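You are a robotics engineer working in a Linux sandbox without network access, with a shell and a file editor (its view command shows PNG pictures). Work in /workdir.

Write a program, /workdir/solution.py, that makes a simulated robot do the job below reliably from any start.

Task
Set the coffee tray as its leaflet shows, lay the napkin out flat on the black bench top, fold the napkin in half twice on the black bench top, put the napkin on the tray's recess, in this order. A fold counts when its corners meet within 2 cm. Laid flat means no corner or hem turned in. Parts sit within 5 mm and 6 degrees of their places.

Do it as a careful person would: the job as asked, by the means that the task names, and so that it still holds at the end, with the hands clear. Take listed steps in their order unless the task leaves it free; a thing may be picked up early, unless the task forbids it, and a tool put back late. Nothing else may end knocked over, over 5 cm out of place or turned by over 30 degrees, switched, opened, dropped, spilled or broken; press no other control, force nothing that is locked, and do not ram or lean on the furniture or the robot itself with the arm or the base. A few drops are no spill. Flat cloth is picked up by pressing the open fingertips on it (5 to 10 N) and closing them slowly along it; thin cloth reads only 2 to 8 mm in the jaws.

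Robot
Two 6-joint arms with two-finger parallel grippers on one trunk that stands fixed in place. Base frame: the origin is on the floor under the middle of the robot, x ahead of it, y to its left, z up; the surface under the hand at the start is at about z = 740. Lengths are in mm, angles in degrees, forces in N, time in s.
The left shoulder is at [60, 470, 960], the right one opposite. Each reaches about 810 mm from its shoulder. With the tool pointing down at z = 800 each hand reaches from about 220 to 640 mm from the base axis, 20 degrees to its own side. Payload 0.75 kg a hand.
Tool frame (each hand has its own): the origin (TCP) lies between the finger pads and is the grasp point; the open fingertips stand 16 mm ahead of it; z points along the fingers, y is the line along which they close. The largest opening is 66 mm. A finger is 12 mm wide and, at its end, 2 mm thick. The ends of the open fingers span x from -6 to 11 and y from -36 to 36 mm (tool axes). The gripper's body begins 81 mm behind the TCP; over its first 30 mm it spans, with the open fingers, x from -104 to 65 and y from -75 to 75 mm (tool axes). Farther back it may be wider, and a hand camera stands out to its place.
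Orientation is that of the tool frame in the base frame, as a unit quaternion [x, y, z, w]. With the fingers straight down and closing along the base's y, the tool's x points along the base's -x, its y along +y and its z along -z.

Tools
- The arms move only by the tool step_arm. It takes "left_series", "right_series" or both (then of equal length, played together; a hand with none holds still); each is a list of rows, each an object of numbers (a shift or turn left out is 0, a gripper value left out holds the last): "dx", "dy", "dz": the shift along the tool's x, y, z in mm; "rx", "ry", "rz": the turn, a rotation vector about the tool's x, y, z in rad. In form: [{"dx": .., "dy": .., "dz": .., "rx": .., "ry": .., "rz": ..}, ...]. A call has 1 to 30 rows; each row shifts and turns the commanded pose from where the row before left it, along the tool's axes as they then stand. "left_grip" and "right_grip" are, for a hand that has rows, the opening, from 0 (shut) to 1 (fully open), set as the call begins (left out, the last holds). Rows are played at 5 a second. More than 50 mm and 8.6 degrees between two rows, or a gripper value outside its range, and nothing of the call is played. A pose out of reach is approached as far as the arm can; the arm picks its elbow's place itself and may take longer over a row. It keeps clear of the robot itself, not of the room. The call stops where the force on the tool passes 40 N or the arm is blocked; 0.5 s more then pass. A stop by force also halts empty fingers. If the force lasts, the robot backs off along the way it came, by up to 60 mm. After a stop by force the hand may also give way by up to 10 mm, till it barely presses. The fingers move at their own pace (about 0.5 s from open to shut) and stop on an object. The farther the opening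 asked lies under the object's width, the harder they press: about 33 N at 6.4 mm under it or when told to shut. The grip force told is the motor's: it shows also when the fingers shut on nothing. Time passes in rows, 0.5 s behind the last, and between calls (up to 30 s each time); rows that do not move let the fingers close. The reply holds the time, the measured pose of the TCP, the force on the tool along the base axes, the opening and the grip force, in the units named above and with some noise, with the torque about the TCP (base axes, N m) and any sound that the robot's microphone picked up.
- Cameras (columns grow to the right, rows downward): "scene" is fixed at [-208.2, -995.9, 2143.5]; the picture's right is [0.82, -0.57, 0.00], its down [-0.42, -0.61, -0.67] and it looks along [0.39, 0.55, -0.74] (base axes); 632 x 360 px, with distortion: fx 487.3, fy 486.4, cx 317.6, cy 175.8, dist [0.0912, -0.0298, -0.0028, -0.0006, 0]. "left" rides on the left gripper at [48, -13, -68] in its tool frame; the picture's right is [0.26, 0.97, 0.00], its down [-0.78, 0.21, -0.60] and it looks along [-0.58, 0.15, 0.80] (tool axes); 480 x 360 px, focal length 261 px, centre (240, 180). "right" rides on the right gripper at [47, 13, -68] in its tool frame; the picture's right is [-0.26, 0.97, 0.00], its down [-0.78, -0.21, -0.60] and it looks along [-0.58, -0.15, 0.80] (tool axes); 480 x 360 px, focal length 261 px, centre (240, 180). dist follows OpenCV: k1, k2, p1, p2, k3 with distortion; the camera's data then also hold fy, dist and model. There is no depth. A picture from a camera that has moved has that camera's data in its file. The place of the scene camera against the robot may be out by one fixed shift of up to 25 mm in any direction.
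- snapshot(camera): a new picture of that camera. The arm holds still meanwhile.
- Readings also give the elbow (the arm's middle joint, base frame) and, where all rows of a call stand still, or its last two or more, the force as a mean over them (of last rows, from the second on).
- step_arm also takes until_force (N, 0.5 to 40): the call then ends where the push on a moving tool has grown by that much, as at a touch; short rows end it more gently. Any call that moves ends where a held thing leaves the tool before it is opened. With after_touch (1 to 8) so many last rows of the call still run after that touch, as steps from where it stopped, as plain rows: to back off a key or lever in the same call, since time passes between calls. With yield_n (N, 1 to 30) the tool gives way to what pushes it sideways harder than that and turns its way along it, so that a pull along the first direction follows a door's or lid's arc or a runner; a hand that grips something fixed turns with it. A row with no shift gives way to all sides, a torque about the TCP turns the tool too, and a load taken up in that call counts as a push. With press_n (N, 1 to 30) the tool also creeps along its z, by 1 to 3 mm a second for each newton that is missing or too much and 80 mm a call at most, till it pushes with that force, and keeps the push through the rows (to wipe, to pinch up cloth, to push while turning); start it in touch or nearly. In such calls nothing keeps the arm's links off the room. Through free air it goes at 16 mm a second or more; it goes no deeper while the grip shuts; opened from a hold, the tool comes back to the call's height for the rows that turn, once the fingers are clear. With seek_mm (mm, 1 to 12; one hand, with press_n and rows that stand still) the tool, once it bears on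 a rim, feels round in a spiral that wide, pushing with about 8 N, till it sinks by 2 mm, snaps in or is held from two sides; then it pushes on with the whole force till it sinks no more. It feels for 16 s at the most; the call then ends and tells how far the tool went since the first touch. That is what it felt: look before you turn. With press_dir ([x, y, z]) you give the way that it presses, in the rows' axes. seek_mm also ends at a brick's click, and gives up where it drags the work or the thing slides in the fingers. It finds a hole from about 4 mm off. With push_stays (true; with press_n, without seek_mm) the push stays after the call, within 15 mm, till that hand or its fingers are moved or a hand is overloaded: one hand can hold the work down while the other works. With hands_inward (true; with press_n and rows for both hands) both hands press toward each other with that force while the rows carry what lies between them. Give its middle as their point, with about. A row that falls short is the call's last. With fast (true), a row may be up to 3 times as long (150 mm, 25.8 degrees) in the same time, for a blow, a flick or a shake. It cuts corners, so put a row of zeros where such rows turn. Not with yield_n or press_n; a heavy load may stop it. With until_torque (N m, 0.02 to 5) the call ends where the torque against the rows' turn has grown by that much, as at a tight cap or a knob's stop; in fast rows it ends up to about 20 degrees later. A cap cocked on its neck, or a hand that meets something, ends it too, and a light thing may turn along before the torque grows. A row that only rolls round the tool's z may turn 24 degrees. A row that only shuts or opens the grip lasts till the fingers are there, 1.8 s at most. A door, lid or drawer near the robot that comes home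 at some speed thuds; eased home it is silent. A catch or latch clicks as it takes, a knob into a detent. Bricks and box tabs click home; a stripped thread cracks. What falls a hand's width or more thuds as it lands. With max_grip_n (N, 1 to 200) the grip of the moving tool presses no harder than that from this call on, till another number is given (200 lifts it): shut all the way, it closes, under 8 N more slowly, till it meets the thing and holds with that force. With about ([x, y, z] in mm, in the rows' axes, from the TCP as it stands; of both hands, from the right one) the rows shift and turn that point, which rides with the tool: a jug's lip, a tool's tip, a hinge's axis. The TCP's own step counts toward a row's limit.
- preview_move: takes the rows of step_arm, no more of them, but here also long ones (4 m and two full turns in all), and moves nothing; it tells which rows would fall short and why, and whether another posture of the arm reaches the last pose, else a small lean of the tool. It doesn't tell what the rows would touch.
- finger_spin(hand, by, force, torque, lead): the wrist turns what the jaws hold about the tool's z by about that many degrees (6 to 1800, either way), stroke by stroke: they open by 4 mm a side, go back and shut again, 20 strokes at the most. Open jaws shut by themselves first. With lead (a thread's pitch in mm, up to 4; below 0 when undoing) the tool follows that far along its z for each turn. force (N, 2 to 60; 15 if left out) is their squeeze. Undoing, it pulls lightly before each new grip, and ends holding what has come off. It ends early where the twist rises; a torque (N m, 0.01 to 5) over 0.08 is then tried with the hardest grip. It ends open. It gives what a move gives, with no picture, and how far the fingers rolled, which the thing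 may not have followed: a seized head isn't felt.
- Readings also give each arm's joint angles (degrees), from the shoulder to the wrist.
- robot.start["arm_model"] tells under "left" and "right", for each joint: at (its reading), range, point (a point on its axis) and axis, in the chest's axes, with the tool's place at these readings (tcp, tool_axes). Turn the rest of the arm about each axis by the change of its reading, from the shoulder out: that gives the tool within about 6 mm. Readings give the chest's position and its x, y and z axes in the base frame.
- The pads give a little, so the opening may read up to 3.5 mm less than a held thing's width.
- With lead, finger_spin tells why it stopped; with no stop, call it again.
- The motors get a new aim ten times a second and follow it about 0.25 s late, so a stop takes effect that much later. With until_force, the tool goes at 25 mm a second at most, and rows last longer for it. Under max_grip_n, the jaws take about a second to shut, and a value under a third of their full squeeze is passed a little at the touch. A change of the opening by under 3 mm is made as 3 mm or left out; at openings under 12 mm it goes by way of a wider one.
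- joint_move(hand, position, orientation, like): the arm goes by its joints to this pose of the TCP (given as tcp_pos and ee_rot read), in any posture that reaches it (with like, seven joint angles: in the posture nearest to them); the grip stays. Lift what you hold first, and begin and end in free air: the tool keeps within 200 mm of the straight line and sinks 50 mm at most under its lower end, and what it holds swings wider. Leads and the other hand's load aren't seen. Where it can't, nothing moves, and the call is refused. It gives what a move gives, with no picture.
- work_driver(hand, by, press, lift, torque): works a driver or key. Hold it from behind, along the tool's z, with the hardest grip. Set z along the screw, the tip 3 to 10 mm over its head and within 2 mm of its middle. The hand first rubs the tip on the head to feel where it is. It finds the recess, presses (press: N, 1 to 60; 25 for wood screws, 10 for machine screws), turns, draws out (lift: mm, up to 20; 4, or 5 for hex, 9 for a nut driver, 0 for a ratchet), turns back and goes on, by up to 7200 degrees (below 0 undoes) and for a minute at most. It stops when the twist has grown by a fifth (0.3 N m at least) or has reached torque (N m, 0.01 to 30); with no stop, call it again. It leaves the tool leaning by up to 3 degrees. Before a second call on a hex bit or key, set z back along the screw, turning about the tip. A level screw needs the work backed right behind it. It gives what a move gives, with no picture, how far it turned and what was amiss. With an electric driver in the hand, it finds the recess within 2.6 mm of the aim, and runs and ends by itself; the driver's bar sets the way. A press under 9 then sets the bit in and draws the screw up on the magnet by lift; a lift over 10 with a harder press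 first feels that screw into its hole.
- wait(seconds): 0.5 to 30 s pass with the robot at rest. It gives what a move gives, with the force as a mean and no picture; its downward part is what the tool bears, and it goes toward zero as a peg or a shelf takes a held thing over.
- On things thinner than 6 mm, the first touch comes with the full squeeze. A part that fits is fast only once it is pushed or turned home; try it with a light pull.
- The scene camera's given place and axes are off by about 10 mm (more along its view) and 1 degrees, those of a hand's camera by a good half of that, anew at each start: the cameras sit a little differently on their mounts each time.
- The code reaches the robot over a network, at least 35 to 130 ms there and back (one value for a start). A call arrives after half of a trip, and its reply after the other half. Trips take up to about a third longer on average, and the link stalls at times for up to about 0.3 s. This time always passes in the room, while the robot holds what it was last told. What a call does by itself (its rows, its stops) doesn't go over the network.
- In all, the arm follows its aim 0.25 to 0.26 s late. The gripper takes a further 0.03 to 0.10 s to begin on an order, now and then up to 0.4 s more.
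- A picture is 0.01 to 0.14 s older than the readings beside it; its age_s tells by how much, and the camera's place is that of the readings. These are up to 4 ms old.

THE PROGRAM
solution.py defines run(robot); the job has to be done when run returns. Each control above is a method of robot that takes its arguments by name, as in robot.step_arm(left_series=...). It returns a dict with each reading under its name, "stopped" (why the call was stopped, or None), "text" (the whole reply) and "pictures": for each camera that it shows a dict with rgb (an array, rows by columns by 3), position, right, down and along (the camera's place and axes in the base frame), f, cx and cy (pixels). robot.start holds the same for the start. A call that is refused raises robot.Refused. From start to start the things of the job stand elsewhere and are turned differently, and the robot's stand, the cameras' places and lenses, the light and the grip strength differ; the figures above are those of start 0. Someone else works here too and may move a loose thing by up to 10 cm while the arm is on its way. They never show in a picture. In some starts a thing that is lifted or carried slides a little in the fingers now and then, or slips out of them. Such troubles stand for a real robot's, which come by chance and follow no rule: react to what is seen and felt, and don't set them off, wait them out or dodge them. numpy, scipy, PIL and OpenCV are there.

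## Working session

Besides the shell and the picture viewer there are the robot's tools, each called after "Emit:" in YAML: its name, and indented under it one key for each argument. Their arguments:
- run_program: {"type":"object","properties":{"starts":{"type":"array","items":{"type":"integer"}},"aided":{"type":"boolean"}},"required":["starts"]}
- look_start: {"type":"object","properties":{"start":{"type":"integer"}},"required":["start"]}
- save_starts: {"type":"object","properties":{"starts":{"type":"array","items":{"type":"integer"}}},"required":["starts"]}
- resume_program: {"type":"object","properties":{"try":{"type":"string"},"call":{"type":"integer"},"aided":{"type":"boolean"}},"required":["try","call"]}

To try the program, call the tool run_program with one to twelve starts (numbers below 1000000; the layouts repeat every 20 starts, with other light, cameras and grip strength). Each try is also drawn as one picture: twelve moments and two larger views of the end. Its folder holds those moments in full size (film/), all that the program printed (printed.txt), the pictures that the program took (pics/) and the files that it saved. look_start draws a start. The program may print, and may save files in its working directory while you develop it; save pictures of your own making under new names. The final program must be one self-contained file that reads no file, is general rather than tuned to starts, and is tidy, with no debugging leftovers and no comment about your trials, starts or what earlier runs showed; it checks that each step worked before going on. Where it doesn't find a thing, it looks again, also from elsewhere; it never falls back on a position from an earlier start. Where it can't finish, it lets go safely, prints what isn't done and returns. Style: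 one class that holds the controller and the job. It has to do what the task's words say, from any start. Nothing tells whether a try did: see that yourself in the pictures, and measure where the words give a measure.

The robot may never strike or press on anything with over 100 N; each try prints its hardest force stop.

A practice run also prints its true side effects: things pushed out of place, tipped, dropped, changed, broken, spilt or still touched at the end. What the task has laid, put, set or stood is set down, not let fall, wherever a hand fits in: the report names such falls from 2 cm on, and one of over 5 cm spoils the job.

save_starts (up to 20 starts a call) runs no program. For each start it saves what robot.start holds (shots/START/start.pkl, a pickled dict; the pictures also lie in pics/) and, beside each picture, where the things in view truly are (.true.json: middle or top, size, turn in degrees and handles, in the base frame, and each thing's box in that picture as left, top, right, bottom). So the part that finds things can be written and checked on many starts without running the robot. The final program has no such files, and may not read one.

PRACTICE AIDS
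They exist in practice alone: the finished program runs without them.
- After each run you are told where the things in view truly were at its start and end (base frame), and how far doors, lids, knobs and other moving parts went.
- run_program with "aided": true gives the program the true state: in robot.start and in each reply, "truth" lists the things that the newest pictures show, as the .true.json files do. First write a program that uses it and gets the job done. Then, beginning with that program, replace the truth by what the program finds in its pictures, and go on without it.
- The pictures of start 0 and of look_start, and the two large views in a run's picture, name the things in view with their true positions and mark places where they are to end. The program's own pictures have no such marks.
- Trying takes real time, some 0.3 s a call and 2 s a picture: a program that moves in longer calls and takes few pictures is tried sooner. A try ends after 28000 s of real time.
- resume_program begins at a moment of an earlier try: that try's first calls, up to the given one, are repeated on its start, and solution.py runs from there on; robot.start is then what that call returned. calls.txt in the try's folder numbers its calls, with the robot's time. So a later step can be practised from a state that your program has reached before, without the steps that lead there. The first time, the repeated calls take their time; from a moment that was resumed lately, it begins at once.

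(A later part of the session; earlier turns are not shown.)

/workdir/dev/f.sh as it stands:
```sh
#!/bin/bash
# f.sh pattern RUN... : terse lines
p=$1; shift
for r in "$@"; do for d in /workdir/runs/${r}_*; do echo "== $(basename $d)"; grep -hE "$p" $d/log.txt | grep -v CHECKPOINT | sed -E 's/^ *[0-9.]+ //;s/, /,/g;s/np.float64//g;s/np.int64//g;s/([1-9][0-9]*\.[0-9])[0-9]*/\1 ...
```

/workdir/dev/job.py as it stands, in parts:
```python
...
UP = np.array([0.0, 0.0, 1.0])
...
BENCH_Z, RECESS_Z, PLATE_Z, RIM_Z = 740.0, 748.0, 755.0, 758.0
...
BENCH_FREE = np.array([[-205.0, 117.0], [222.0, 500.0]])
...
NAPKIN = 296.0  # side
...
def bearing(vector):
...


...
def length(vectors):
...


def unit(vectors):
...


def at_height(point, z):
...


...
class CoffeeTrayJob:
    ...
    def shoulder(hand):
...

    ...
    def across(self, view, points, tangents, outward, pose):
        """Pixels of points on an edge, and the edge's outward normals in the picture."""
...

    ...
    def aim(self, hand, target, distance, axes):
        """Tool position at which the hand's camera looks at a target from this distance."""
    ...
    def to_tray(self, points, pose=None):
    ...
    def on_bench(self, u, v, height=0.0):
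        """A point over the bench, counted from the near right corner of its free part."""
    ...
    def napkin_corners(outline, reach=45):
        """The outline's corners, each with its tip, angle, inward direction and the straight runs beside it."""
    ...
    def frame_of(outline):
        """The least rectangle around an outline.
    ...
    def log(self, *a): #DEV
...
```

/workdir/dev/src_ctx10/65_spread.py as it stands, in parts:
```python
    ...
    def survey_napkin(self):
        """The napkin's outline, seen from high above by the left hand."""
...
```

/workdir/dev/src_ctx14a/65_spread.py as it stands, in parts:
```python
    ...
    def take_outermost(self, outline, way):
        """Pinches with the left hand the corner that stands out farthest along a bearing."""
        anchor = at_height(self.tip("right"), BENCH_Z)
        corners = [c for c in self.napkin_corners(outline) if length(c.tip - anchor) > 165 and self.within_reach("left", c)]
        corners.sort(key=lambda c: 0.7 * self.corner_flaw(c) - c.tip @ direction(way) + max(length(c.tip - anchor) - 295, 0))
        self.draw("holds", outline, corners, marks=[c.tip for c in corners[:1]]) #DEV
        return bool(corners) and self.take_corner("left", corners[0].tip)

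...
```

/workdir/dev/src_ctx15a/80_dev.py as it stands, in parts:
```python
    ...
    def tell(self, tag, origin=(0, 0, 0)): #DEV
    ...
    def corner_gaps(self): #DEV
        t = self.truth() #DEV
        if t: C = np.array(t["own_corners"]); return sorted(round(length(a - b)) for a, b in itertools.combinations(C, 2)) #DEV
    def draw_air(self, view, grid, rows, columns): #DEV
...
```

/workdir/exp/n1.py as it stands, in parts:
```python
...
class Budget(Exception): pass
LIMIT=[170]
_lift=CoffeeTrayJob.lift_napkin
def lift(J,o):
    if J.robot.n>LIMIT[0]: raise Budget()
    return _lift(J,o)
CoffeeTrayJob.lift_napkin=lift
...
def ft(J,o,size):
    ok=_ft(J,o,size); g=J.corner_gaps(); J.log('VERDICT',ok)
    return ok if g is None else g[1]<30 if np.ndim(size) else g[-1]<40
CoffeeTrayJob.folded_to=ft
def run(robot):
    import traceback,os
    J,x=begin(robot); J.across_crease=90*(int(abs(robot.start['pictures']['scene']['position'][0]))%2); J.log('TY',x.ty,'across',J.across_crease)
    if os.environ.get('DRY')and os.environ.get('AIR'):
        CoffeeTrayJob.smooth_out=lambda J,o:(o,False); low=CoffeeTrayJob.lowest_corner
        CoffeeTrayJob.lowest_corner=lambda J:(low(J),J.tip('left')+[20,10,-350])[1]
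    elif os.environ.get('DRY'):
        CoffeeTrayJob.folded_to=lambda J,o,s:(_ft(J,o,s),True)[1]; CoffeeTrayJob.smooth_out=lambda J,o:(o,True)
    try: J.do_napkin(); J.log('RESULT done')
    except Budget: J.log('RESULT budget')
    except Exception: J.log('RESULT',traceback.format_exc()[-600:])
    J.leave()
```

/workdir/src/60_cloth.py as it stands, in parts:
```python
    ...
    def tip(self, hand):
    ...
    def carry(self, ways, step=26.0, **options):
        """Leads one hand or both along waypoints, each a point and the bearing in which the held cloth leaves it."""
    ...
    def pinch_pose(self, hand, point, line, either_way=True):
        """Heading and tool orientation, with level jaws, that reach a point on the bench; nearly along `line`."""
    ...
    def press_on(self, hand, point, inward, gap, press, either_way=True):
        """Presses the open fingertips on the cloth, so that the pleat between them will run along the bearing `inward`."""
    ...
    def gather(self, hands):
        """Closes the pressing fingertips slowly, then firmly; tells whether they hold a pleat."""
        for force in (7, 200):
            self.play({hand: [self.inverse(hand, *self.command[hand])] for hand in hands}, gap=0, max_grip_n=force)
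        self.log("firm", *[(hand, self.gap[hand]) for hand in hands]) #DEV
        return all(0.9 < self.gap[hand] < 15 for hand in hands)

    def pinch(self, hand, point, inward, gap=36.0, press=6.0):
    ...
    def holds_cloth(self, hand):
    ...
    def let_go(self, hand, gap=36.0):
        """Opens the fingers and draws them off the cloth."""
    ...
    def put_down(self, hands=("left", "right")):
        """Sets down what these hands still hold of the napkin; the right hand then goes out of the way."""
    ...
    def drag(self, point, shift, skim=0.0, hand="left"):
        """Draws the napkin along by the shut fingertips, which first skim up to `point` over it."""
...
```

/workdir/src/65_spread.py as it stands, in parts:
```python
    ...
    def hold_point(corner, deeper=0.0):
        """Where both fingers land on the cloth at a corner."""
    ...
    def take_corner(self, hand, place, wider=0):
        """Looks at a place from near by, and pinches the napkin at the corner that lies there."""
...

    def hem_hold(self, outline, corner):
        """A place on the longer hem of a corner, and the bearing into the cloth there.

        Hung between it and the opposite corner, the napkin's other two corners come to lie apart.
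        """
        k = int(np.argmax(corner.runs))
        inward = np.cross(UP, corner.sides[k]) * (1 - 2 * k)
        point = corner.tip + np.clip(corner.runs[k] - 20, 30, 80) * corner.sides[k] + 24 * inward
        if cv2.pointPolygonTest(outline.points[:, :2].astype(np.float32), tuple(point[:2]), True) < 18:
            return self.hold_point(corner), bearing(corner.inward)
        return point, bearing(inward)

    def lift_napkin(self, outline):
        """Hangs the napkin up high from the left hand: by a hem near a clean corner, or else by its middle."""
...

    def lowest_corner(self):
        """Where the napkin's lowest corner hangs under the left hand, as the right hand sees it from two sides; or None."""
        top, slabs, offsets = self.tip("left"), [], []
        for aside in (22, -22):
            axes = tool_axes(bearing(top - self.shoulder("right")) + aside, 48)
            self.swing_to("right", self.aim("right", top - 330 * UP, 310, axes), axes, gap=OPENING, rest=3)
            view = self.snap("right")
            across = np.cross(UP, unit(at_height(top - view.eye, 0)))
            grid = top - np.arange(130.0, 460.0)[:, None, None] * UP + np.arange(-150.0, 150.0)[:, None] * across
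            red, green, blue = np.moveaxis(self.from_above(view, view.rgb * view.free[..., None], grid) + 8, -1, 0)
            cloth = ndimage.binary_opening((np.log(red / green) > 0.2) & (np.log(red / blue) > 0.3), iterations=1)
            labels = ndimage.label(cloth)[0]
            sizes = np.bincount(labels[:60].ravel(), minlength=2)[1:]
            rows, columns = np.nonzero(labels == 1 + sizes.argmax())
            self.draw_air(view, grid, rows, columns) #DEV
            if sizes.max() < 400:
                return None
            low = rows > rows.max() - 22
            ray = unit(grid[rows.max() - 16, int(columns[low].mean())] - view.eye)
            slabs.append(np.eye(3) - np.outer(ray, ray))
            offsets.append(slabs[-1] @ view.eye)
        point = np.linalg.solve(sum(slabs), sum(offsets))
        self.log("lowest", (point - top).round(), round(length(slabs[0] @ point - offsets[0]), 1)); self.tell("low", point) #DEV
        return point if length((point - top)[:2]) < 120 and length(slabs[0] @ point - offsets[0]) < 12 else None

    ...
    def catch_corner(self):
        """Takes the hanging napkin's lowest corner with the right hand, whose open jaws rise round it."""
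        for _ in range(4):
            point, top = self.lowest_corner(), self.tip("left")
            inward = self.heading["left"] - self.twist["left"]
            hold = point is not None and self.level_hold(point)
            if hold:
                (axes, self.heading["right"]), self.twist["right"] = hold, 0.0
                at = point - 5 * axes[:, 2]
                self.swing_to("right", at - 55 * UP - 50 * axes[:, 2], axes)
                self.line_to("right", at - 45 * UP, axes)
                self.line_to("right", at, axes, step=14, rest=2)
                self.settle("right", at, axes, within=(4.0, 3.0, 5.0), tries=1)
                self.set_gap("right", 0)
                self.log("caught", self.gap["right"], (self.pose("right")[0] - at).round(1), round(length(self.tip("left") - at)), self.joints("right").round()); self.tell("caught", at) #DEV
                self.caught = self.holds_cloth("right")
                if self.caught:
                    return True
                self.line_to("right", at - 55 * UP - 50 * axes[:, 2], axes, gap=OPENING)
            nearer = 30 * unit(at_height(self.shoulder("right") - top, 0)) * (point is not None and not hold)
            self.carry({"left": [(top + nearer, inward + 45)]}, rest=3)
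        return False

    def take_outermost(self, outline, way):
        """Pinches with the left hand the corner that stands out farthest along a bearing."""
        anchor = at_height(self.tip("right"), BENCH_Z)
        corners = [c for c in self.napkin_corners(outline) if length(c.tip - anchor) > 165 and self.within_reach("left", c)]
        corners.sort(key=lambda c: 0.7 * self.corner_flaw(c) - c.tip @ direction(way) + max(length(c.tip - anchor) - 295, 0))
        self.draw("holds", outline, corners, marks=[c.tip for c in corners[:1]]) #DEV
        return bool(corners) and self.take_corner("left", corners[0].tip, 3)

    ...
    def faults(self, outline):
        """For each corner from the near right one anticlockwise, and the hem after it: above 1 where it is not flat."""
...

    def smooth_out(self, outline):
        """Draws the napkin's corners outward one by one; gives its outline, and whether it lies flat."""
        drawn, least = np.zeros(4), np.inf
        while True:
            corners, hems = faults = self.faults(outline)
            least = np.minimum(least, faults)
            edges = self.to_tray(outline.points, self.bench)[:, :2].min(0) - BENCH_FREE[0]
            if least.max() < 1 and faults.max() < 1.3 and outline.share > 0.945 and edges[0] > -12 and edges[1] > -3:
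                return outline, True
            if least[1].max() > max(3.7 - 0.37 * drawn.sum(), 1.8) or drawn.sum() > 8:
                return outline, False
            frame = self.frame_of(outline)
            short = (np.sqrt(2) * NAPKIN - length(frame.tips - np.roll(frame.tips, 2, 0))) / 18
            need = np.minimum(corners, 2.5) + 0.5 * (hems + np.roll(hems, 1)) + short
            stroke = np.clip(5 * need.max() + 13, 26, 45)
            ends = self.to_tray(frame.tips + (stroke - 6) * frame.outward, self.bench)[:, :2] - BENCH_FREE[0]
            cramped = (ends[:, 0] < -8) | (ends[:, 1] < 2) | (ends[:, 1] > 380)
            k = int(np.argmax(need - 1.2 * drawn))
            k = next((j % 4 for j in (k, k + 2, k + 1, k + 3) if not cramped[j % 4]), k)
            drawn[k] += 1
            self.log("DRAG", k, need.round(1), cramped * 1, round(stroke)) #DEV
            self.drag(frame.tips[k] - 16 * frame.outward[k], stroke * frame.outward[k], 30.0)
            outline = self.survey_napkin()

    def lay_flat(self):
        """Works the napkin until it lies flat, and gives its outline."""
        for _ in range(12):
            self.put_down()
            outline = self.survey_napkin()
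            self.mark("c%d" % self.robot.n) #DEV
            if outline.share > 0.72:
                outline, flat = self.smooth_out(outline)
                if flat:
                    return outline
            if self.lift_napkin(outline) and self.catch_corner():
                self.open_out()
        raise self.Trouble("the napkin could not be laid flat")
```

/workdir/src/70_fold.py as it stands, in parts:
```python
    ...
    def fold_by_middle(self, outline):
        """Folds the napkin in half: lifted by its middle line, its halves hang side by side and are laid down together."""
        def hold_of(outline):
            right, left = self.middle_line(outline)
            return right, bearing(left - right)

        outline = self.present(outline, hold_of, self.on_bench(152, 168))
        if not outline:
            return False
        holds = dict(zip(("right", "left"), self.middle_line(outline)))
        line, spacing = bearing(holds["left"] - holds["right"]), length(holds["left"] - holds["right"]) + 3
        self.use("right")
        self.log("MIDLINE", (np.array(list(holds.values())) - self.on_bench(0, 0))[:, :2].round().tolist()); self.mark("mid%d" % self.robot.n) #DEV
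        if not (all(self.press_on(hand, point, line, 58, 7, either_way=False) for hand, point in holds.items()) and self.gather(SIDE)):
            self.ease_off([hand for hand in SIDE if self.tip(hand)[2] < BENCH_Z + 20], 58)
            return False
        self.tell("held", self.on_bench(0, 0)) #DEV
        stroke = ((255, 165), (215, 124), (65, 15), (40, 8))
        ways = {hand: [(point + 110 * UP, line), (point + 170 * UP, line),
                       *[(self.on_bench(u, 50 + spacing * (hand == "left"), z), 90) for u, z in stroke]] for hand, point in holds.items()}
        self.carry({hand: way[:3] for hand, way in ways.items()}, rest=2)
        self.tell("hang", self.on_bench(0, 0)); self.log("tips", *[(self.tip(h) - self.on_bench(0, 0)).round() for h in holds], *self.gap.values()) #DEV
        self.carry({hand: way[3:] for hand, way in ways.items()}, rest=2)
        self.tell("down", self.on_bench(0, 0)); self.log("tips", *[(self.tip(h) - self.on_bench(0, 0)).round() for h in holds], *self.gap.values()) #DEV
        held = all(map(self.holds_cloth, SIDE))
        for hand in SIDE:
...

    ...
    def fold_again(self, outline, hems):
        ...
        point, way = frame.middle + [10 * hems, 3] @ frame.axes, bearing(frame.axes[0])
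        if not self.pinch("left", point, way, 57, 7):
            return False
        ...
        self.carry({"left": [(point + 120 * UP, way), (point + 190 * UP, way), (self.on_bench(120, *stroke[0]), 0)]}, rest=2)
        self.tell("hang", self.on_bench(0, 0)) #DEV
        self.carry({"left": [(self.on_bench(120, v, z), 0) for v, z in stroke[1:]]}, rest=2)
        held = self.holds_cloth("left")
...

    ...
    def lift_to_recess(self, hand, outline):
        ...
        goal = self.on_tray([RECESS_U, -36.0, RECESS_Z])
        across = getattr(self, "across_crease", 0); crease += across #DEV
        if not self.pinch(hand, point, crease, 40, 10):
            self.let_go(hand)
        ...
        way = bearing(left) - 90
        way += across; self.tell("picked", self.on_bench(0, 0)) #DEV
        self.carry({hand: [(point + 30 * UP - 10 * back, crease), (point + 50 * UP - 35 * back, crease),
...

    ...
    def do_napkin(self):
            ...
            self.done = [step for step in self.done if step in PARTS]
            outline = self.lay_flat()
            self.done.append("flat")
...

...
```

```bash
cd /workdir; cat dev/mid.py; python3 dev/mid.py 094 2>&1 | cut -c1-170 | head -40; sed -n 1,40p dev/replay.py
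```

```text
import sys,glob,re,numpy as np; sys.path.insert(0,'/workdir/dev')
from lib import *
ns={}; exec(open('/workdir/solution.py').read(),ns); TIP=ns['TIP']
class R:
    start={}
    def note(s,*a,**k): pass
np.set_printoptions(precision=1,suppress=True,linewidth=200)
for d in sorted(glob.glob('/workdir/runs/%s_*'%sys.argv[1])):
    for f in sorted(glob.glob(d+'/ck_mid*')):
        tag=f.split('ck_')[1][:-4]; n0=int(tag[3:]); J,_=restore(ns['CoffeeTrayJob'],R(),d.split('/')[-1],tag)
        L=[e for e in load(d+'/log.pkl') if e[0]!='note']; ty=round((J.estimate[35]+72)/100)*100-72; o=J.on_bench(0,0); print('==',d.split('/')[-1],tag)
        for n in range(n0,n0+16):
            name,kw,r=L[n]
            if 'left_tcp_pos' not in r: continue
            J.note(r); s=''
            for h in ('right','left'):
                p,a=J.pose(h); t=p+a@TIP-o
                if t[2]<20: s+=' %s %s roll %.1f gap %.1f F %.1f'%(h[0],t,np.degrees(a[2,1])*np.sign(a[0,1]),J.gap[h],r[h+'_ft_force'][2])
            t=J.truth(); C=(J.on_tray(np.array(t['own_corners'],float)-[460,ty,0])-o).round().astype(int).tolist() if t else ''
            if s: print(n,s,C if n in(n0+4,) or 'max_grip_n' in kw else '')
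== 094_start1 mid88
91  r [160.4  85.1  15.1] roll 0.3 gap 57.7 F 2.9 
92  r [160.3  86.2   6. ] roll 0.1 gap 57.7 F 3.0 [[301, 49, 1], [13, 59, 11], [14, 347, 2], [303, 337, 1]]
93  r [160.8  86.3   5.3] roll 0.3 gap 57.7 F 11.4 
94  r [160.8  86.3   5.3] roll 0.3 gap 57.7 F 10.8 
95  r [160.8  86.3   5.3] roll 0.3 gap 57.7 F 11.8 
96  r [160.8  86.3   5.3] roll 0.3 gap 57.7 F 11.6 l [161.3 316.2  12.1] roll -0.2 gap 58.1 F 4.2 
97  r [160.8  86.3   5.3] roll 0.3 gap 57.7 F 11.4 l [162.5 315.    3.4] roll -0.3 gap 58.1 F 3.4 
98  r [160.8  86.3   5.3] roll 0.3 gap 57.7 F 12.0 l [163.7 314.7   1.4] roll 0.1 gap 57.7 F 8.0 
99  r [160.8  86.3   5.3] roll 0.3 gap 57.7 F 10.8 l [163.8 314.7   1.4] roll 0.1 gap 58.1 F 8.8 
100  r [156.7  89.9   5.1] roll 0.5 gap 11.2 F 9.9 l [164.  314.4   1.3] roll 0.1 gap 2.4 F 10.8 [[272, 49, 1], [28, 66, 14], [47, 358, 1], [276, 342, 1]]
101  r [158.2  89.2   5.3] roll 0.7 gap 2.1 F 9.9 l [164.1 314.3   1.4] roll 0.2 gap 2.1 F 10.7 [[271, 48, 1], [28, 66, 14], [47, 358, 2], [276, 342, 1]]
103  r [40.  52.9 10.7] roll 1.2 gap 2.1 F 2.0 l [ 41.7 281.6   9. ] roll 0.4 gap 2.1 F -4.2 
== 094_start11 mid165
168  r [162.4  63.5  17.1] roll 0.2 gap 57.8 F 2.5 
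169  r [161.3  62.6  13.1] roll 0.1 gap 57.8 F 3.0 [[32, 326, 10], [13, 47, 1], [305, 28, 5], [322, 315, 3]]
170  r [161.2  64.1   6.4] roll -0.1 gap 57.8 F 4.0 
171  r [161.7  64.4   5.7] roll 0.0 gap 57.8 F 9.7 
172  r [161.7  64.5   5.7] roll 0.0 gap 57.8 F 9.8 
173  r [161.7  64.5   5.7] roll 0.0 gap 57.8 F 10.5 
174  r [161.7  64.5   5.7] roll 0.0 gap 57.8 F 10.2 l [178.8 294.7  13.5] roll 0.1 gap 58.1 F 2.5 
175  r [161.7  64.5   5.7] roll 0.0 gap 57.8 F 10.2 l [178.8 294.3   3.3] roll 0.2 gap 58.1 F 3.1 
176  r [161.7  64.5   5.7] roll 0.0 gap 57.8 F 10.0 l [178.6 294.3   2.5] roll 0.2 gap 58.1 F 11.8 
177  r [157.4  67.8   5.8] roll 0.6 gap 2.4 F 9.6 l [177.8 294.8   2.3] roll 0.1 gap 18.7 F 12.5 [[52, 331, 8], [46, 42, 1], [271, 22, 2], [303, 311, 3]]
178  r [157.2  67.7   5.8] roll 0.5 gap 2.4 F 7.9 l [179.3 294.7   2.5] roll 0.3 gap 3.7 F 10.6 [[48, 329, 9], [46, 42, 1], [271, 23, 2], [299, 311, 3]]
180  r [37.7 51.   8.9] roll 2.0 gap 2.4 F 2.0 l [ 43.6 283.2   9. ] roll 0.2 gap 2.0 F -4.0 
== 094_start9 mid99
102  r [162.8  55.9  17.2] roll 0.4 gap 57.5 F 3.4 
103  r [161.9  56.1  14.1] roll 0.2 gap 57.5 F 2.2 [[25, 318, 6], [15, 30, 1], [309, 19, 1], [317, 314, 1]]
104  r [161.3  56.1   6.3] roll 0.0 gap 57.5 F 5.0 
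105  r [162.1  56.7   6.6] roll 0.1 gap 57.8 F 9.5 
106  r [162.2  56.8   6.7] roll 0.3 gap 57.8 F 8.3 
107  r [162.4  56.9   6.6] roll 0.3 gap 57.8 F 7.4 
108  r [162.3  56.9   6.6] roll 0.3 gap 57.8 F 8.3 l [175.6 287.2  13.9] roll 0.2 gap 57.8 F 3.1 
109  r [162.3  56.9   6.6] roll 0.3 gap 57.8 F 8.7 l [176.  287.2   4.1] roll 0.4 gap 57.8 F 3.1 
110  r [162.3  56.9   6.6] roll 0.3 gap 57.7 F 7.5 l [175.2 287.3   2.1] roll 0.4 gap 57.8 F 11.7 
111  r [160.1  59.4   6.1] roll 0.8 gap 2.2 F 8.0 l [175.1 285.9   1.7] roll 0.4 gap 2.7 F 12.9 [[62, 329, 5], [47, 35, 1], [276, 17, 1], [289, 312, 2]]
112  r [160.1  59.4   6.1] roll 0.8 gap 2.2 F 8.2 l [175.  285.9   1.7] roll 0.4 gap 2.7 F 13.1 [[62, 329, 5], [47, 35, 1], [276, 17, 1], [289, 312, 2]]
114  r [36.8 52.5 11. ] roll 2.6 gap 2.2 F 2.4 l [ 43.  284.4   9.8] roll 0.1 gap 2.5 F -3.3 
import sys; sys.path.insert(0,'/workdir/dev')
from lib import load, pickle
import job, numpy as np, cv2
from job import *
from mont import mont
np.set_printoptions(precision=2,suppress=True,linewidth=200)
class Fake:
    Refused=Exception
    def __init__(s,L): s.start=L[0][2]
def open_run(run):
    L=load(f'/workdir/runs/{run}/log.pkl')
    if L[1][0]=='note' and 'mount' in L[1][1]:
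        J=CoffeeTrayJob.__new__(CoffeeTrayJob); J.mount=L[1][1]['mount']; J.reading={}; J.gap={'left':66,'right':66}; J.parts={}; J.held={'left':None,'right':None}; J.estimate=L[1][1]['est']
    else: J=CoffeeTrayJob(Fake(L))
    return L,J
def views(L,J,setcal=True):
    """yields (index, call number, view, last note)"""
    note=None; n=0
    for i,(name,kw,r) in enumerate(L):
        if name=='note':
            note=kw
            if setcal and 'est' in kw: J.estimate=kw['est'].copy(); J.covariance=kw['cov'].copy()
            continue
        n+=name!='start'
        if 'left_tcp_pos' in r: J.note(r)
        if name=='snapshot':
            v=J.make_view(kw['camera'],r['pictures'][kw['camera']]); v.raw=r['pictures'][kw['camera']]['rgb']; v.truth=r.get('truth'); v.n=n
            yield i,n,v,note
def bgr(rgb): return np.clip(rgb,0,255).astype(np.uint8)[...,::-1].copy()
```

```bash
cd /workdir; W=110 dev/f.sh "faults|DRAG" 094 | sed -E 's/\. / /g;s/\.\]/]/g;s/ +/ /g;s/\[ /[/g' | awk '/DRAG/{printf " >%s\n",$3;next} /faults/{if(p)printf "\n"; printf "%s",$0; p=0; next} {printf "\n%s\n",$0}' | grep -v '^$' | cut -c1-200 | head -120
```

```text
== 094_start0
#156 faults 0.77 [2.7 1.7 0.4 0.8] [259 255 277 251] [33 0 0 13] [382 355] >1
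#168 faults 0.96 [0.5 2.1 0.7 0.8] [263 291 283 282] [0 0 0 1] [402 389] >3
#182 faults 0.97 [0.4 2.1 0.5 0.2] [292 263 289 290] [0 1 0 2] [403 398] >1
#194 faults 0.97 [0.6 2 0.7 0.2] [266 294 286 287] [1 0 1 1] [402 399] >2
#206 faults 0.97 [0.5 2.1 0.3 0.2] [261 297 290 288] [2 0 2 1] [409 394] >0
#219 faults 0.97 [0.6 1.7 0.2 0.2] [298 262 287 291] [0 6 2 2] [412 393] >1
#232 faults 0.92 [0.8 0.5 0.3 0.2] [288 262 290 282] [5 1 2 0] [403 391] >2
#244 faults 0.94 [0.6 1.3 1.2 0.2] [295 255 274 288] [0 1 0 1] [396 389] >2
#257 faults 0.94 [0.6 1.7 0.7 0.2] [295 266 274 288] [0 6 4 2] [405 389] >3
#271 faults 0.98 [0.6 1.9 0.4 0.2] [290 278 278 292] [0 0 4 1] [405 399]
== 094_start1
#75 faults 0.92 [0.5 0.3 0.4 1 ] [286 288 278 281] [0 0 5 7] [397 404] >3
#87 faults 0.96 [0.4 0.3 0.4 0.6] [287 285 287 287] [0 0 0 4] [400 409]
== 094_start10
#75 faults 0.90 [1.1 0.3 0.2 0.8] [277 292 283 245] [0 0 1 0] [379 396] >0
#87 faults 0.92 [0.7 0.3 0.2 0.5] [288 288 290 249] [1 0 0 0] [387 402] >1
#99 faults 0.92 [1 0.8 0.3 0.8] [297 291 288 246] [0 1 0 0] [381 412] >2
#115 faults 0.96 [0.6 0.3 0.2 0.8] [293 298 293 259] [0 2 0 0] [395 413] >3
#128 faults 0.97 [0.9 0.3 0.2 0.1] [292 296 298 264] [0 2 1 0] [394 419] >0
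#140 faults 0.95 [0.5 0.2 0.2 0.1] [292 295 295 263] [0 0 0 1] [394 415] >2
#155 faults 0.97 [0.3 0.3 0.3 0.1] [294 297 296 265] [0 1 1 0] [398 417] >3
#168 faults 0.97 [0.4 0.3 0.3 0.2] [293 296 298 266] [0 2 1 0] [396 419] >0
#180 faults 0.95 [0.3 0.2 0.3 0.2] [294 294 294 264] [0 0 1 0] [396 415] >1
#195 faults 0.94 [1 0.3 0.2 0.2] [296 298 295 252] [0 1 2 0] [386 420]
== 094_start11
#75 faults 0.80 [0.7 0.5 0.9 0.9] [283 275 217 271] [0 0 19 0] [390 346]#140 faults 0.89 [0.7 0.6 0.4 0.2] [273 282 278 277] [1 1 0 6] [383 401] >0
#152 faults 0.88 [2.5 0.7 0.3 0.3] [236 264 284 283] [0 0 0 0] [365 387] >2
#164 faults 0.96 [0.4 0.4 0.3 0.3] [292 286 289 278] [0 1 0 3] [407 403]
== 094_start12
#77 faults 0.78 [3.5 2.4 0.3 0.7] [249 265 279 263] [40 0 0 14] [392 353]#155 faults 0.83 [1.2 0.4 0.3 0.3] [270 260 279 268] [14 0 4 0] [387 374] >1
#170 faults 0.82 [1.1 0.3 0.3 0.2] [286 244 281 256] [10 3 1 0] [376 380] >2
#181 faults 0.88 [0.7 0.6 0.3 0.3] [271 262 288 283] [20 0 0 0] [397 383] >1
#185 faults 0.88 [0.7 0.6 0.3 0.2] [272 262 289 282] [20 0 0 0] [398 383] >2
#200 faults 0.83 [0.7 0.3 0.7 0.3] [267 265 277 284] [20 11 3 0] [393 378] >0
#211 faults 0.88 [0.5 0.6 0.6 0.4] [285 258 278 288] [22 0 1 0] [401 383] >3
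#223 faults 0.88 [0.4 0.4 0.6 0.1] [273 260 283 292] [26 0 2 0] [394 389] >0
#233 faults 0.87 [0.3 0.6 0.7 0.1] [280 248 281 285] [12 3 0 0] [388 385] >1
#245 faults 0.86 [0.2 0.6 0.4 0.1] [279 251 278 283] [17 3 3 0] [382 390] >2
#256 faults 0.88 [0.2 0.6 0.5 0.2] [267 262 277 285] [16 0 1 0] [383 387]
== 094_start2
#161 faults 0.75 [1.3 0.5 0.7 0.9] [185 293 250 274] [0 0 0 2] [338 372]#223 faults 0.75 [1.1 1 2.4 0.2] [273 216 303 263] [0 16 16 0] [399 345]
== 094_start3
#78 faults 0.85 [0.7 2.5 0.2 0.2] [248 242 278 281] [0 0 3 6] [391 347] >1
#89 faults 0.90 [0.6 2.5 0.3 0.3] [275 235 293 282] [0 0 5 2] [407 358] >1
#93 faults 0.90 [0.6 2.5 0.3 0.3] [275 233 293 282] [0 0 3 2] [406 358] >1
#97 faults 0.90 [0.6 2.5 0.2 0.3] [275 236 294 282] [0 0 5 2] [408 358]#228 faults 0.86 [0.3 0.4 0.1 1 ] [251 295 271 277] [0 0 6 9] [377 397] >0
#242 faults 0.89 [0.7 0.5 0.2 0.8] [253 293 279 290] [0 0 4 8] [383 405] >0
#253 faults 0.88 [2.5 0.6 0.5 0.8] [253 277 269 289] [0 0 1 1] [376 393] >2
#268 faults 0.92 [0.5 0.5 0.5 0.6] [250 295 286 290] [1 0 3 0] [386 406] >1
#272 faults 0.92 [0.5 0.5 0.6 0.6] [250 294 286 289] [1 0 3 0] [385 406]
== 094_start4
== 094_start5
#75 faults 0.82 [0.8 0.5 0.3 1.2] [264 287 261 241] [8 0 5 3] [380 363] >3
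#88 faults 0.90 [0.6 0.5 0.4 1.5] [281 284 271 246] [0 0 4 1] [383 381] >1
#103 faults 0.96 [0.9 0.6 0.3 1.4] [288 288 272 282] [0 0 3 0] [411 388] >3
#118 faults 0.96 [1.1 0.5 0.4 1.1] [285 284 277 285] [0 0 2 0] [410 390] >0
#130 faults 0.95 [2.5 0.5 0.3 1.2] [288 283 272 290] [0 0 5 0] [413 387] >2
#142 faults 0.96 [0.3 0.6 0.4 1.4] [288 289 279 284] [0 0 4 1] [417 387] >3
#155 faults 0.97 [0.2 0.5 0.4 1.5] [289 286 279 289] [0 0 6 0] [417 391] >1
#170 faults 0.97 [0.2 0.5 0.4 1.4] [291 289 277 286] [0 0 4 0] [416 391] >3
#183 faults 0.97 [0.3 0.6 0.4 1.4] [289 285 279 290] [0 0 6 0] [417 392] >1
#198 faults 0.97 [0.3 0.6 0.4 1.3] [293 288 279 287] [0 0 7 1] [417 394]
== 094_start6
== 094_start7
#145 faults 0.77 [0.3 0.9 0.4 0.2] [293 249 277 258] [33 5 0 17] [372 390] >0
#157 faults 0.85 [2.5 0.5 0.4 0.2] [255 248 290 281] [23 5 0 0] [377 382] >2
#169 faults 0.88 [0.3 0.4 0.4 0.2] [275 261 293 285] [21 3 0 0] [403 384] >1
#184 faults 0.85 [0.6 1.1 0.4 0.2] [283 261 289 268] [23 4 0 2] [387 391] >3
#197 faults 0.88 [0.3 0.8 0.3 0.4] [274 260 297 290] [25 6 0 1] [393 399] >1
#201 faults 0.88 [0.3 0.7 0.4 0.4] [274 259 297 291] [25 5 0 1] [393 398]
== 094_start9
#74 faults 0.88 [0.4 0.4 0.4 0.8] [254 287 284 279] [0 0 1 7] [385 395] >0
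#86 faults 0.96 [2.5 0.5 0.3 0.4] [263 287 290 293] [1 0 0 0] [395 405] >2
#98 faults 0.98 [0.4 0.3 0.5 0.3] [292 292 292 287] [0 0 1 4] [412 410]
```

```bash
cd /workdir; python3 - <<'E'
import cv2,numpy as np,re
ims=[]
for run,n,k in (('094_start0',206,0),('094_start0',271,0),('094_start10',168,0),('094_start5',183,0),('094_start3',268,0),('094_start12',223,0)):
    im=cv2.imread('runs/%s/map_%03d_survey.png'%(run,n)); txt=open('runs/%s/log.txt'%run).read()
    t=re.search(r'#%d TRUTH survey \S+ (\[\[.*?\]\])'%n,txt); print(run,n,t[1])
    for c in eval(t[1]): cv2.circle(im,(c[1]+90,c[0]+40),3,(255,255,0),1)
    ims.append(im[10:440,50:500])
cv2.imwrite('/tmp/m.png',np.vstack([np.hstack(ims[:3]),np.hstack(ims[3:])]))
E
```

```text
094_start0 206 [[52, 31, 1], [313, 58, 1], [338, 326, 1], [45, 319, 4]]
094_start0 271 [[79, 60, 1], [352, 48, 1], [398, 305, 1], [118, 351, 4]]
094_start10 168 [[52, 75, 1], [-5, 314, 2], [288, 362, 3], [325, 72, 17]]
094_start5 183 [[329, 365, 1], [52, 323, 1], [53, 48, 1], [342, 77, 1]]
094_start3 268 [[264, 20, 1], [290, 315, 1], [0, 332, 1], [38, 52, 1]]
094_start12 223 [[356, 111, 1], [368, 339, 1], [77, 358, 7], [81, 65, 1]]
```

View /tmp/m.png

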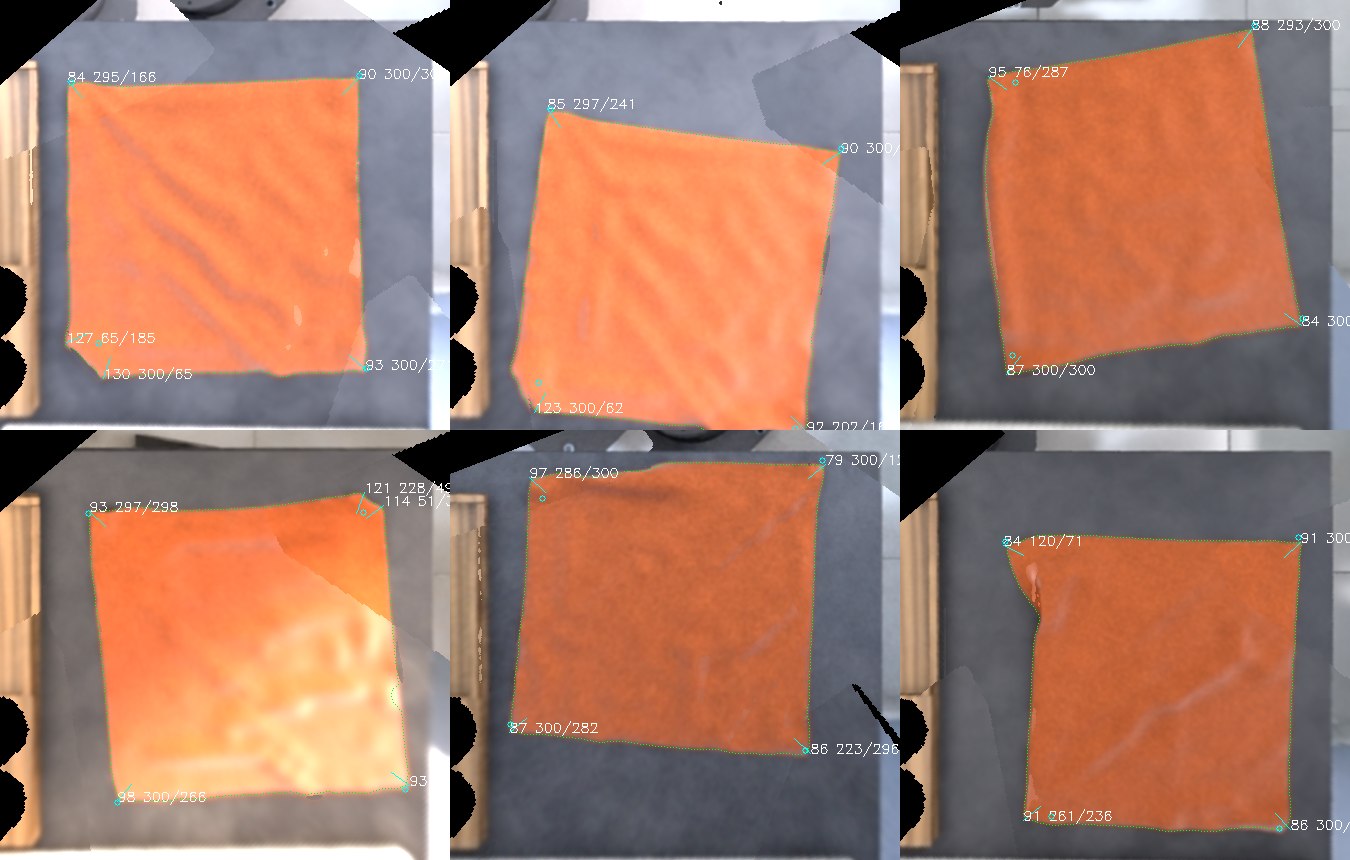

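```bash
cd /workdir; cp -r src dev/src_ctx16a
python3 - <<'E'
import re
p='src/65_spread.py'; s=open(p).read()
a=s.index('    def hem_hold'); b=s.index('    def lowest_corner')
s=s[:a]+'''    def lift_napkin(self, outline, folded=False):
        """Hangs the napkin up high from the left hand: by its cleanest corner, its loose one if folded, or else its middle.

        The hold lies a little off the diagonal, which will make the upper half the larger when it is laid down across.
        """
        corners, frame = sorted(self.napkin_corners(outline), key=self.corner_flaw), self.frame_of(outline)
        holds = [(frame.tips[2] - 34 * frame.outward[2], bearing(-frame.outward[2]))] * folded
        holds += [(self.hold_point(c) + min(14, c.runs[1] / 4) * c.sides[1], bearing(c.inward)) for c in corners]
        holds = [hold for hold in holds if self.pinch_pose("left", *hold)][:2] + [(outline.middle, -45.0)]
        top = self.on_bench(100, np.clip(155 - self.on_bench(0, 0)[1], 45, 150), 680)
        for point, inward in holds:
            self.log("kite", (point - self.on_bench(0, 0))[:2].round()); self.tell("from", point) #DEV
            if self.pinch("left", point, inward, 36, 8):
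                self.carry({"left": [(point + 70 * UP, inward), (at_height(0.5 * (point + top), BENCH_Z + 400), inward),
                                     (top, -100.0)]}, step=32, rest=3)
                if self.holds_cloth("left"):
                    return True
            self.let_go("left")
        return False

'''+s[b:]
s=s.replace('self.aim("right", top - 330 * UP, 310, axes)','self.aim("right", top - 300 * UP, 310, axes)')
s=s.replace('np.arange(130.0, 460.0)','np.arange(80.0, 460.0)')
s=s.replace('''        for _ in range(4):
            point, top = self.lowest_corner(), self.tip("left")''','''        for aside in (40, -80, 40, 0):
            point, top = self.lowest_corner(), self.tip("left")''')
s=s.replace('''            nearer = 30 * unit(at_height(self.shoulder("right") - top, 0)) * (point is not None and not hold)
            self.carry({"left": [(top + nearer, inward + 45)]}, rest=3)
''','''            if point is not None and not hold:
                top, aside = top + 25 * unit(at_height(self.shoulder("right") - top, 0)) - max(point[2] - BENCH_Z - 330, 0) * UP, 0
            self.carry({"left": [(top, inward + aside)]}, rest=3)
''')
s=s.replace('self.take_corner("left", corners[0].tip, 3)','self.take_corner("left", corners[0].tip)')
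a=s.index('    def smooth_out'); b=s.index('    def lay_flat')
s=s[:a]+'''    def untuck(self, frame, k):
        """Lifts a corner from well inside, so that what is turned under it drops, and trails it inward."""
        outward, inward = frame.outward[k], bearing(-frame.outward[k])
        flap = max((frame.corners[k] - frame.tips[k]) @ outward, 0)
        depth = max(flap + 32, 62)
        point, hang = frame.corners[k] - (flap + depth) * outward, depth + max(flap, 20)
        self.log("UNTUCK", k, round(flap)); self.tell("tucked", self.on_bench(0, 0)) #DEV
        if self.pinch("left", point, inward, 38, 7):
            self.carry({"left": [(point + (z * hang + 6) * UP - run * hang * outward, inward)
                                 for run, z in ((0, 0.9), (0, 0.88), (0.2, 0.55), (0.7, 0))]}, step=16, rest=1)
            self.tell("trailed", self.on_bench(0, 0)) #DEV
        self.put_down(["left"])

    def smooth_out(self, outline):
        """Draws the napkin's corners outward one by one; gives its outline, and whether it lies flat."""
        worked, least, lifted = np.zeros(4), np.inf, None
        while True:
            corners, hems = faults = self.faults(outline)
            least = np.minimum(least, faults)
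            edges = self.to_tray(outline.points, self.bench)[:, :2].min(0) - BENCH_FREE[0]
            if least.max() < 1 and faults.max() < 1.3 and outline.share > 0.945 and edges[0] > -12 and edges[1] > -3:
                return outline, True
            if lifted is None and (least[1].max() > max(4.3 - 0.6 * worked.sum(), 1.2) or worked.sum() > 6):
                return outline, False
            frame = self.frame_of(outline)
            short = np.sqrt(2) * NAPKIN - length(frame.tips - np.roll(frame.tips, 2, 0))
            need = np.minimum(corners, 2.5) + 0.5 * (hems + np.roll(hems, 1)) + short / 18
            k = int(np.argmax(need - 1.2 * worked)) if lifted is None else lifted
            if lifted is None and worked[k] == 1 and worked.sum() > 1:
                self.untuck(frame, k)
                lifted = k
            else:
                stroke = np.clip(0.8 * short[k] + 8, 26, 45 if lifted is None else 90)
                ends = self.to_tray(frame.tips + (stroke - 6) * frame.outward, self.bench)[:, :2] - BENCH_FREE[0]
                cramped = (ends[:, 0] < -8) | (ends[:, 1] < 2) | (ends[:, 1] > 380)
                for j in sorted((k + np.array([0, 2, 1, 3])) % 4, key=lambda j: cramped[j]):
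                    if self.drag(frame.tips[j] - 16 * frame.outward[j], stroke * frame.outward[j], 30.0):
                        break
                self.log("DRAG", k, j, need.round(1), cramped * 1, round(stroke)) #DEV
                worked[j] += 1
                lifted = None
            outline = self.survey_napkin()

'''+s[b:]
s=s.replace('''    def lay_flat(self):
        """Works the napkin until it lies flat, and gives its outline."""
        for _ in range(12):''','''    def lay_flat(self, folded):
        """Works the napkin until it lies flat, and gives its outline."""
        for cycle in range(12):''')
s=s.replace('if self.lift_napkin(outline) and self.catch_corner():','if self.lift_napkin(outline, folded and cycle == 0) and self.catch_corner():')
open(p,'w').write(s)

p='src/60_cloth.py'; s=open(p).read()
s=s.replace('''gap=0, max_grip_n=force)
        self.log("firm", *[(hand, self.gap[hand]) for hand in hands]) #DEV''','''gap=0, max_grip_n=force)
            self.log("soft" if force < 10 else "firm", *[(hand, self.gap[hand]) for hand in hands]) #DEV''')
open(p,'w').write(s)

p='src/70_fold.py'; s=open(p).read()
s=s.replace('self.press_on(hand, point, line, 58, 7, either_way=False)','self.press_on(hand, point, line, self.fold_gap, 8, either_way=False)')
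s=s.replace('< BENCH_Z + 20], 58)','< BENCH_Z + 20], self.fold_gap)')
s=s.replace('if not self.pinch("left", point, way, 57, 7):','if not self.pinch("left", point, way, 65, 7):')
s=s.replace('''        self.tell("hang", self.on_bench(0, 0)) #DEV
        self.carry({"left": [(self.on_bench(120, v, z)''','''        self.tell("hang", self.on_bench(0, 0)); self.log("hang gap", self.gap["left"]) #DEV
        self.carry({"left": [(self.on_bench(120, v, z)''')
s=s.replace('''        across = getattr(self, "across_crease", 0); crease += across #DEV\n''','')
s=s.replace('''        way += across; self.tell("picked"''','''        self.tell("picked"''')
s=s.replace('outline = self.lay_flat()','outline = self.lay_flat(attempt > 0)')
open(p,'w').write(s)

p='src/80_dev.py'; s=open(p).read()
s=s.replace('''return sorted(round(length(a - b)) for a, b in itertools.combinations(C, 2)) #DEV''','''return sorted(round(length(C[k] - C[k - 1])) for k in range(4)) + [round(length(C[k] - C[k + 2])) for k in (0, 1)] #DEV''')
open(p,'w').write(s)

p='exp/n1.py'; s=open(p).read()
s=s.replace("def lift(J,o):","def lift(J,o,*a):").replace("return _lift(J,o)","return _lift(J,o,*a)")
s=s.replace("g[1]<30 if np.ndim(size) else g[-1]<40","g[1]<30 if np.ndim(size) else max(g)<40")
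s=s.replace("J.across_crease=90*(int(abs(robot.start['pictures']['scene']['position'][0]))%2); J.log('TY',x.ty,'across',J.across_crease)","J.fold_gap=47; J.log('TY',x.ty)")
s=s.replace("LIMIT=[170]","LIMIT=[150]")
open(p,'w').write(s)
E
cat dev/go.sh; dev/go.sh exp/n1.py; tail -5 /tmp/dry/log.txt | cut -c1-200; AIR=1 dev/go.sh exp/n1.py; tail -5 /tmp/dry/log.txt | cut -c1-200
```

```text
#!/bin/bash
# go.sh exp/X.py : build and dry-run on a flat napkin
cd /workdir; python3 dev/build.py $1; DRY="048_start7 flat" timeout 500 python3 dev/dry.py 048_start7 158 2>&1 | tail -${2:-4}
dry ok: calls 989 rows 5982 cpu 13
         ~~~~~~~~~~~^^
  File "/workdir/solution.py", line 2111, in do_napkin
    raise self.Trouble("the napkin's folds did not come out")
<run_path>.CoffeeTrayJob.Trouble: the napkin's folds did not come out

dry ok: calls 196 rows 1637 cpu 2
 325.6 #180 LAY toward 338 2 2
 325.6 #182 TRUTH laid [[300, 9, 12], [319, 300, 1], [24, 314, 4], [14, 28, 6]] 0.96 753.0
 325.6 #195 TRUTH survey 0.98 [[300, 9, 12], [319, 300, 1], [24, 314, 4], [14, 28, 6]] 0.96 753.0
 325.6 #195 CHECKPOINT c195 call 195
 325.6 #195 RESULT budget
```

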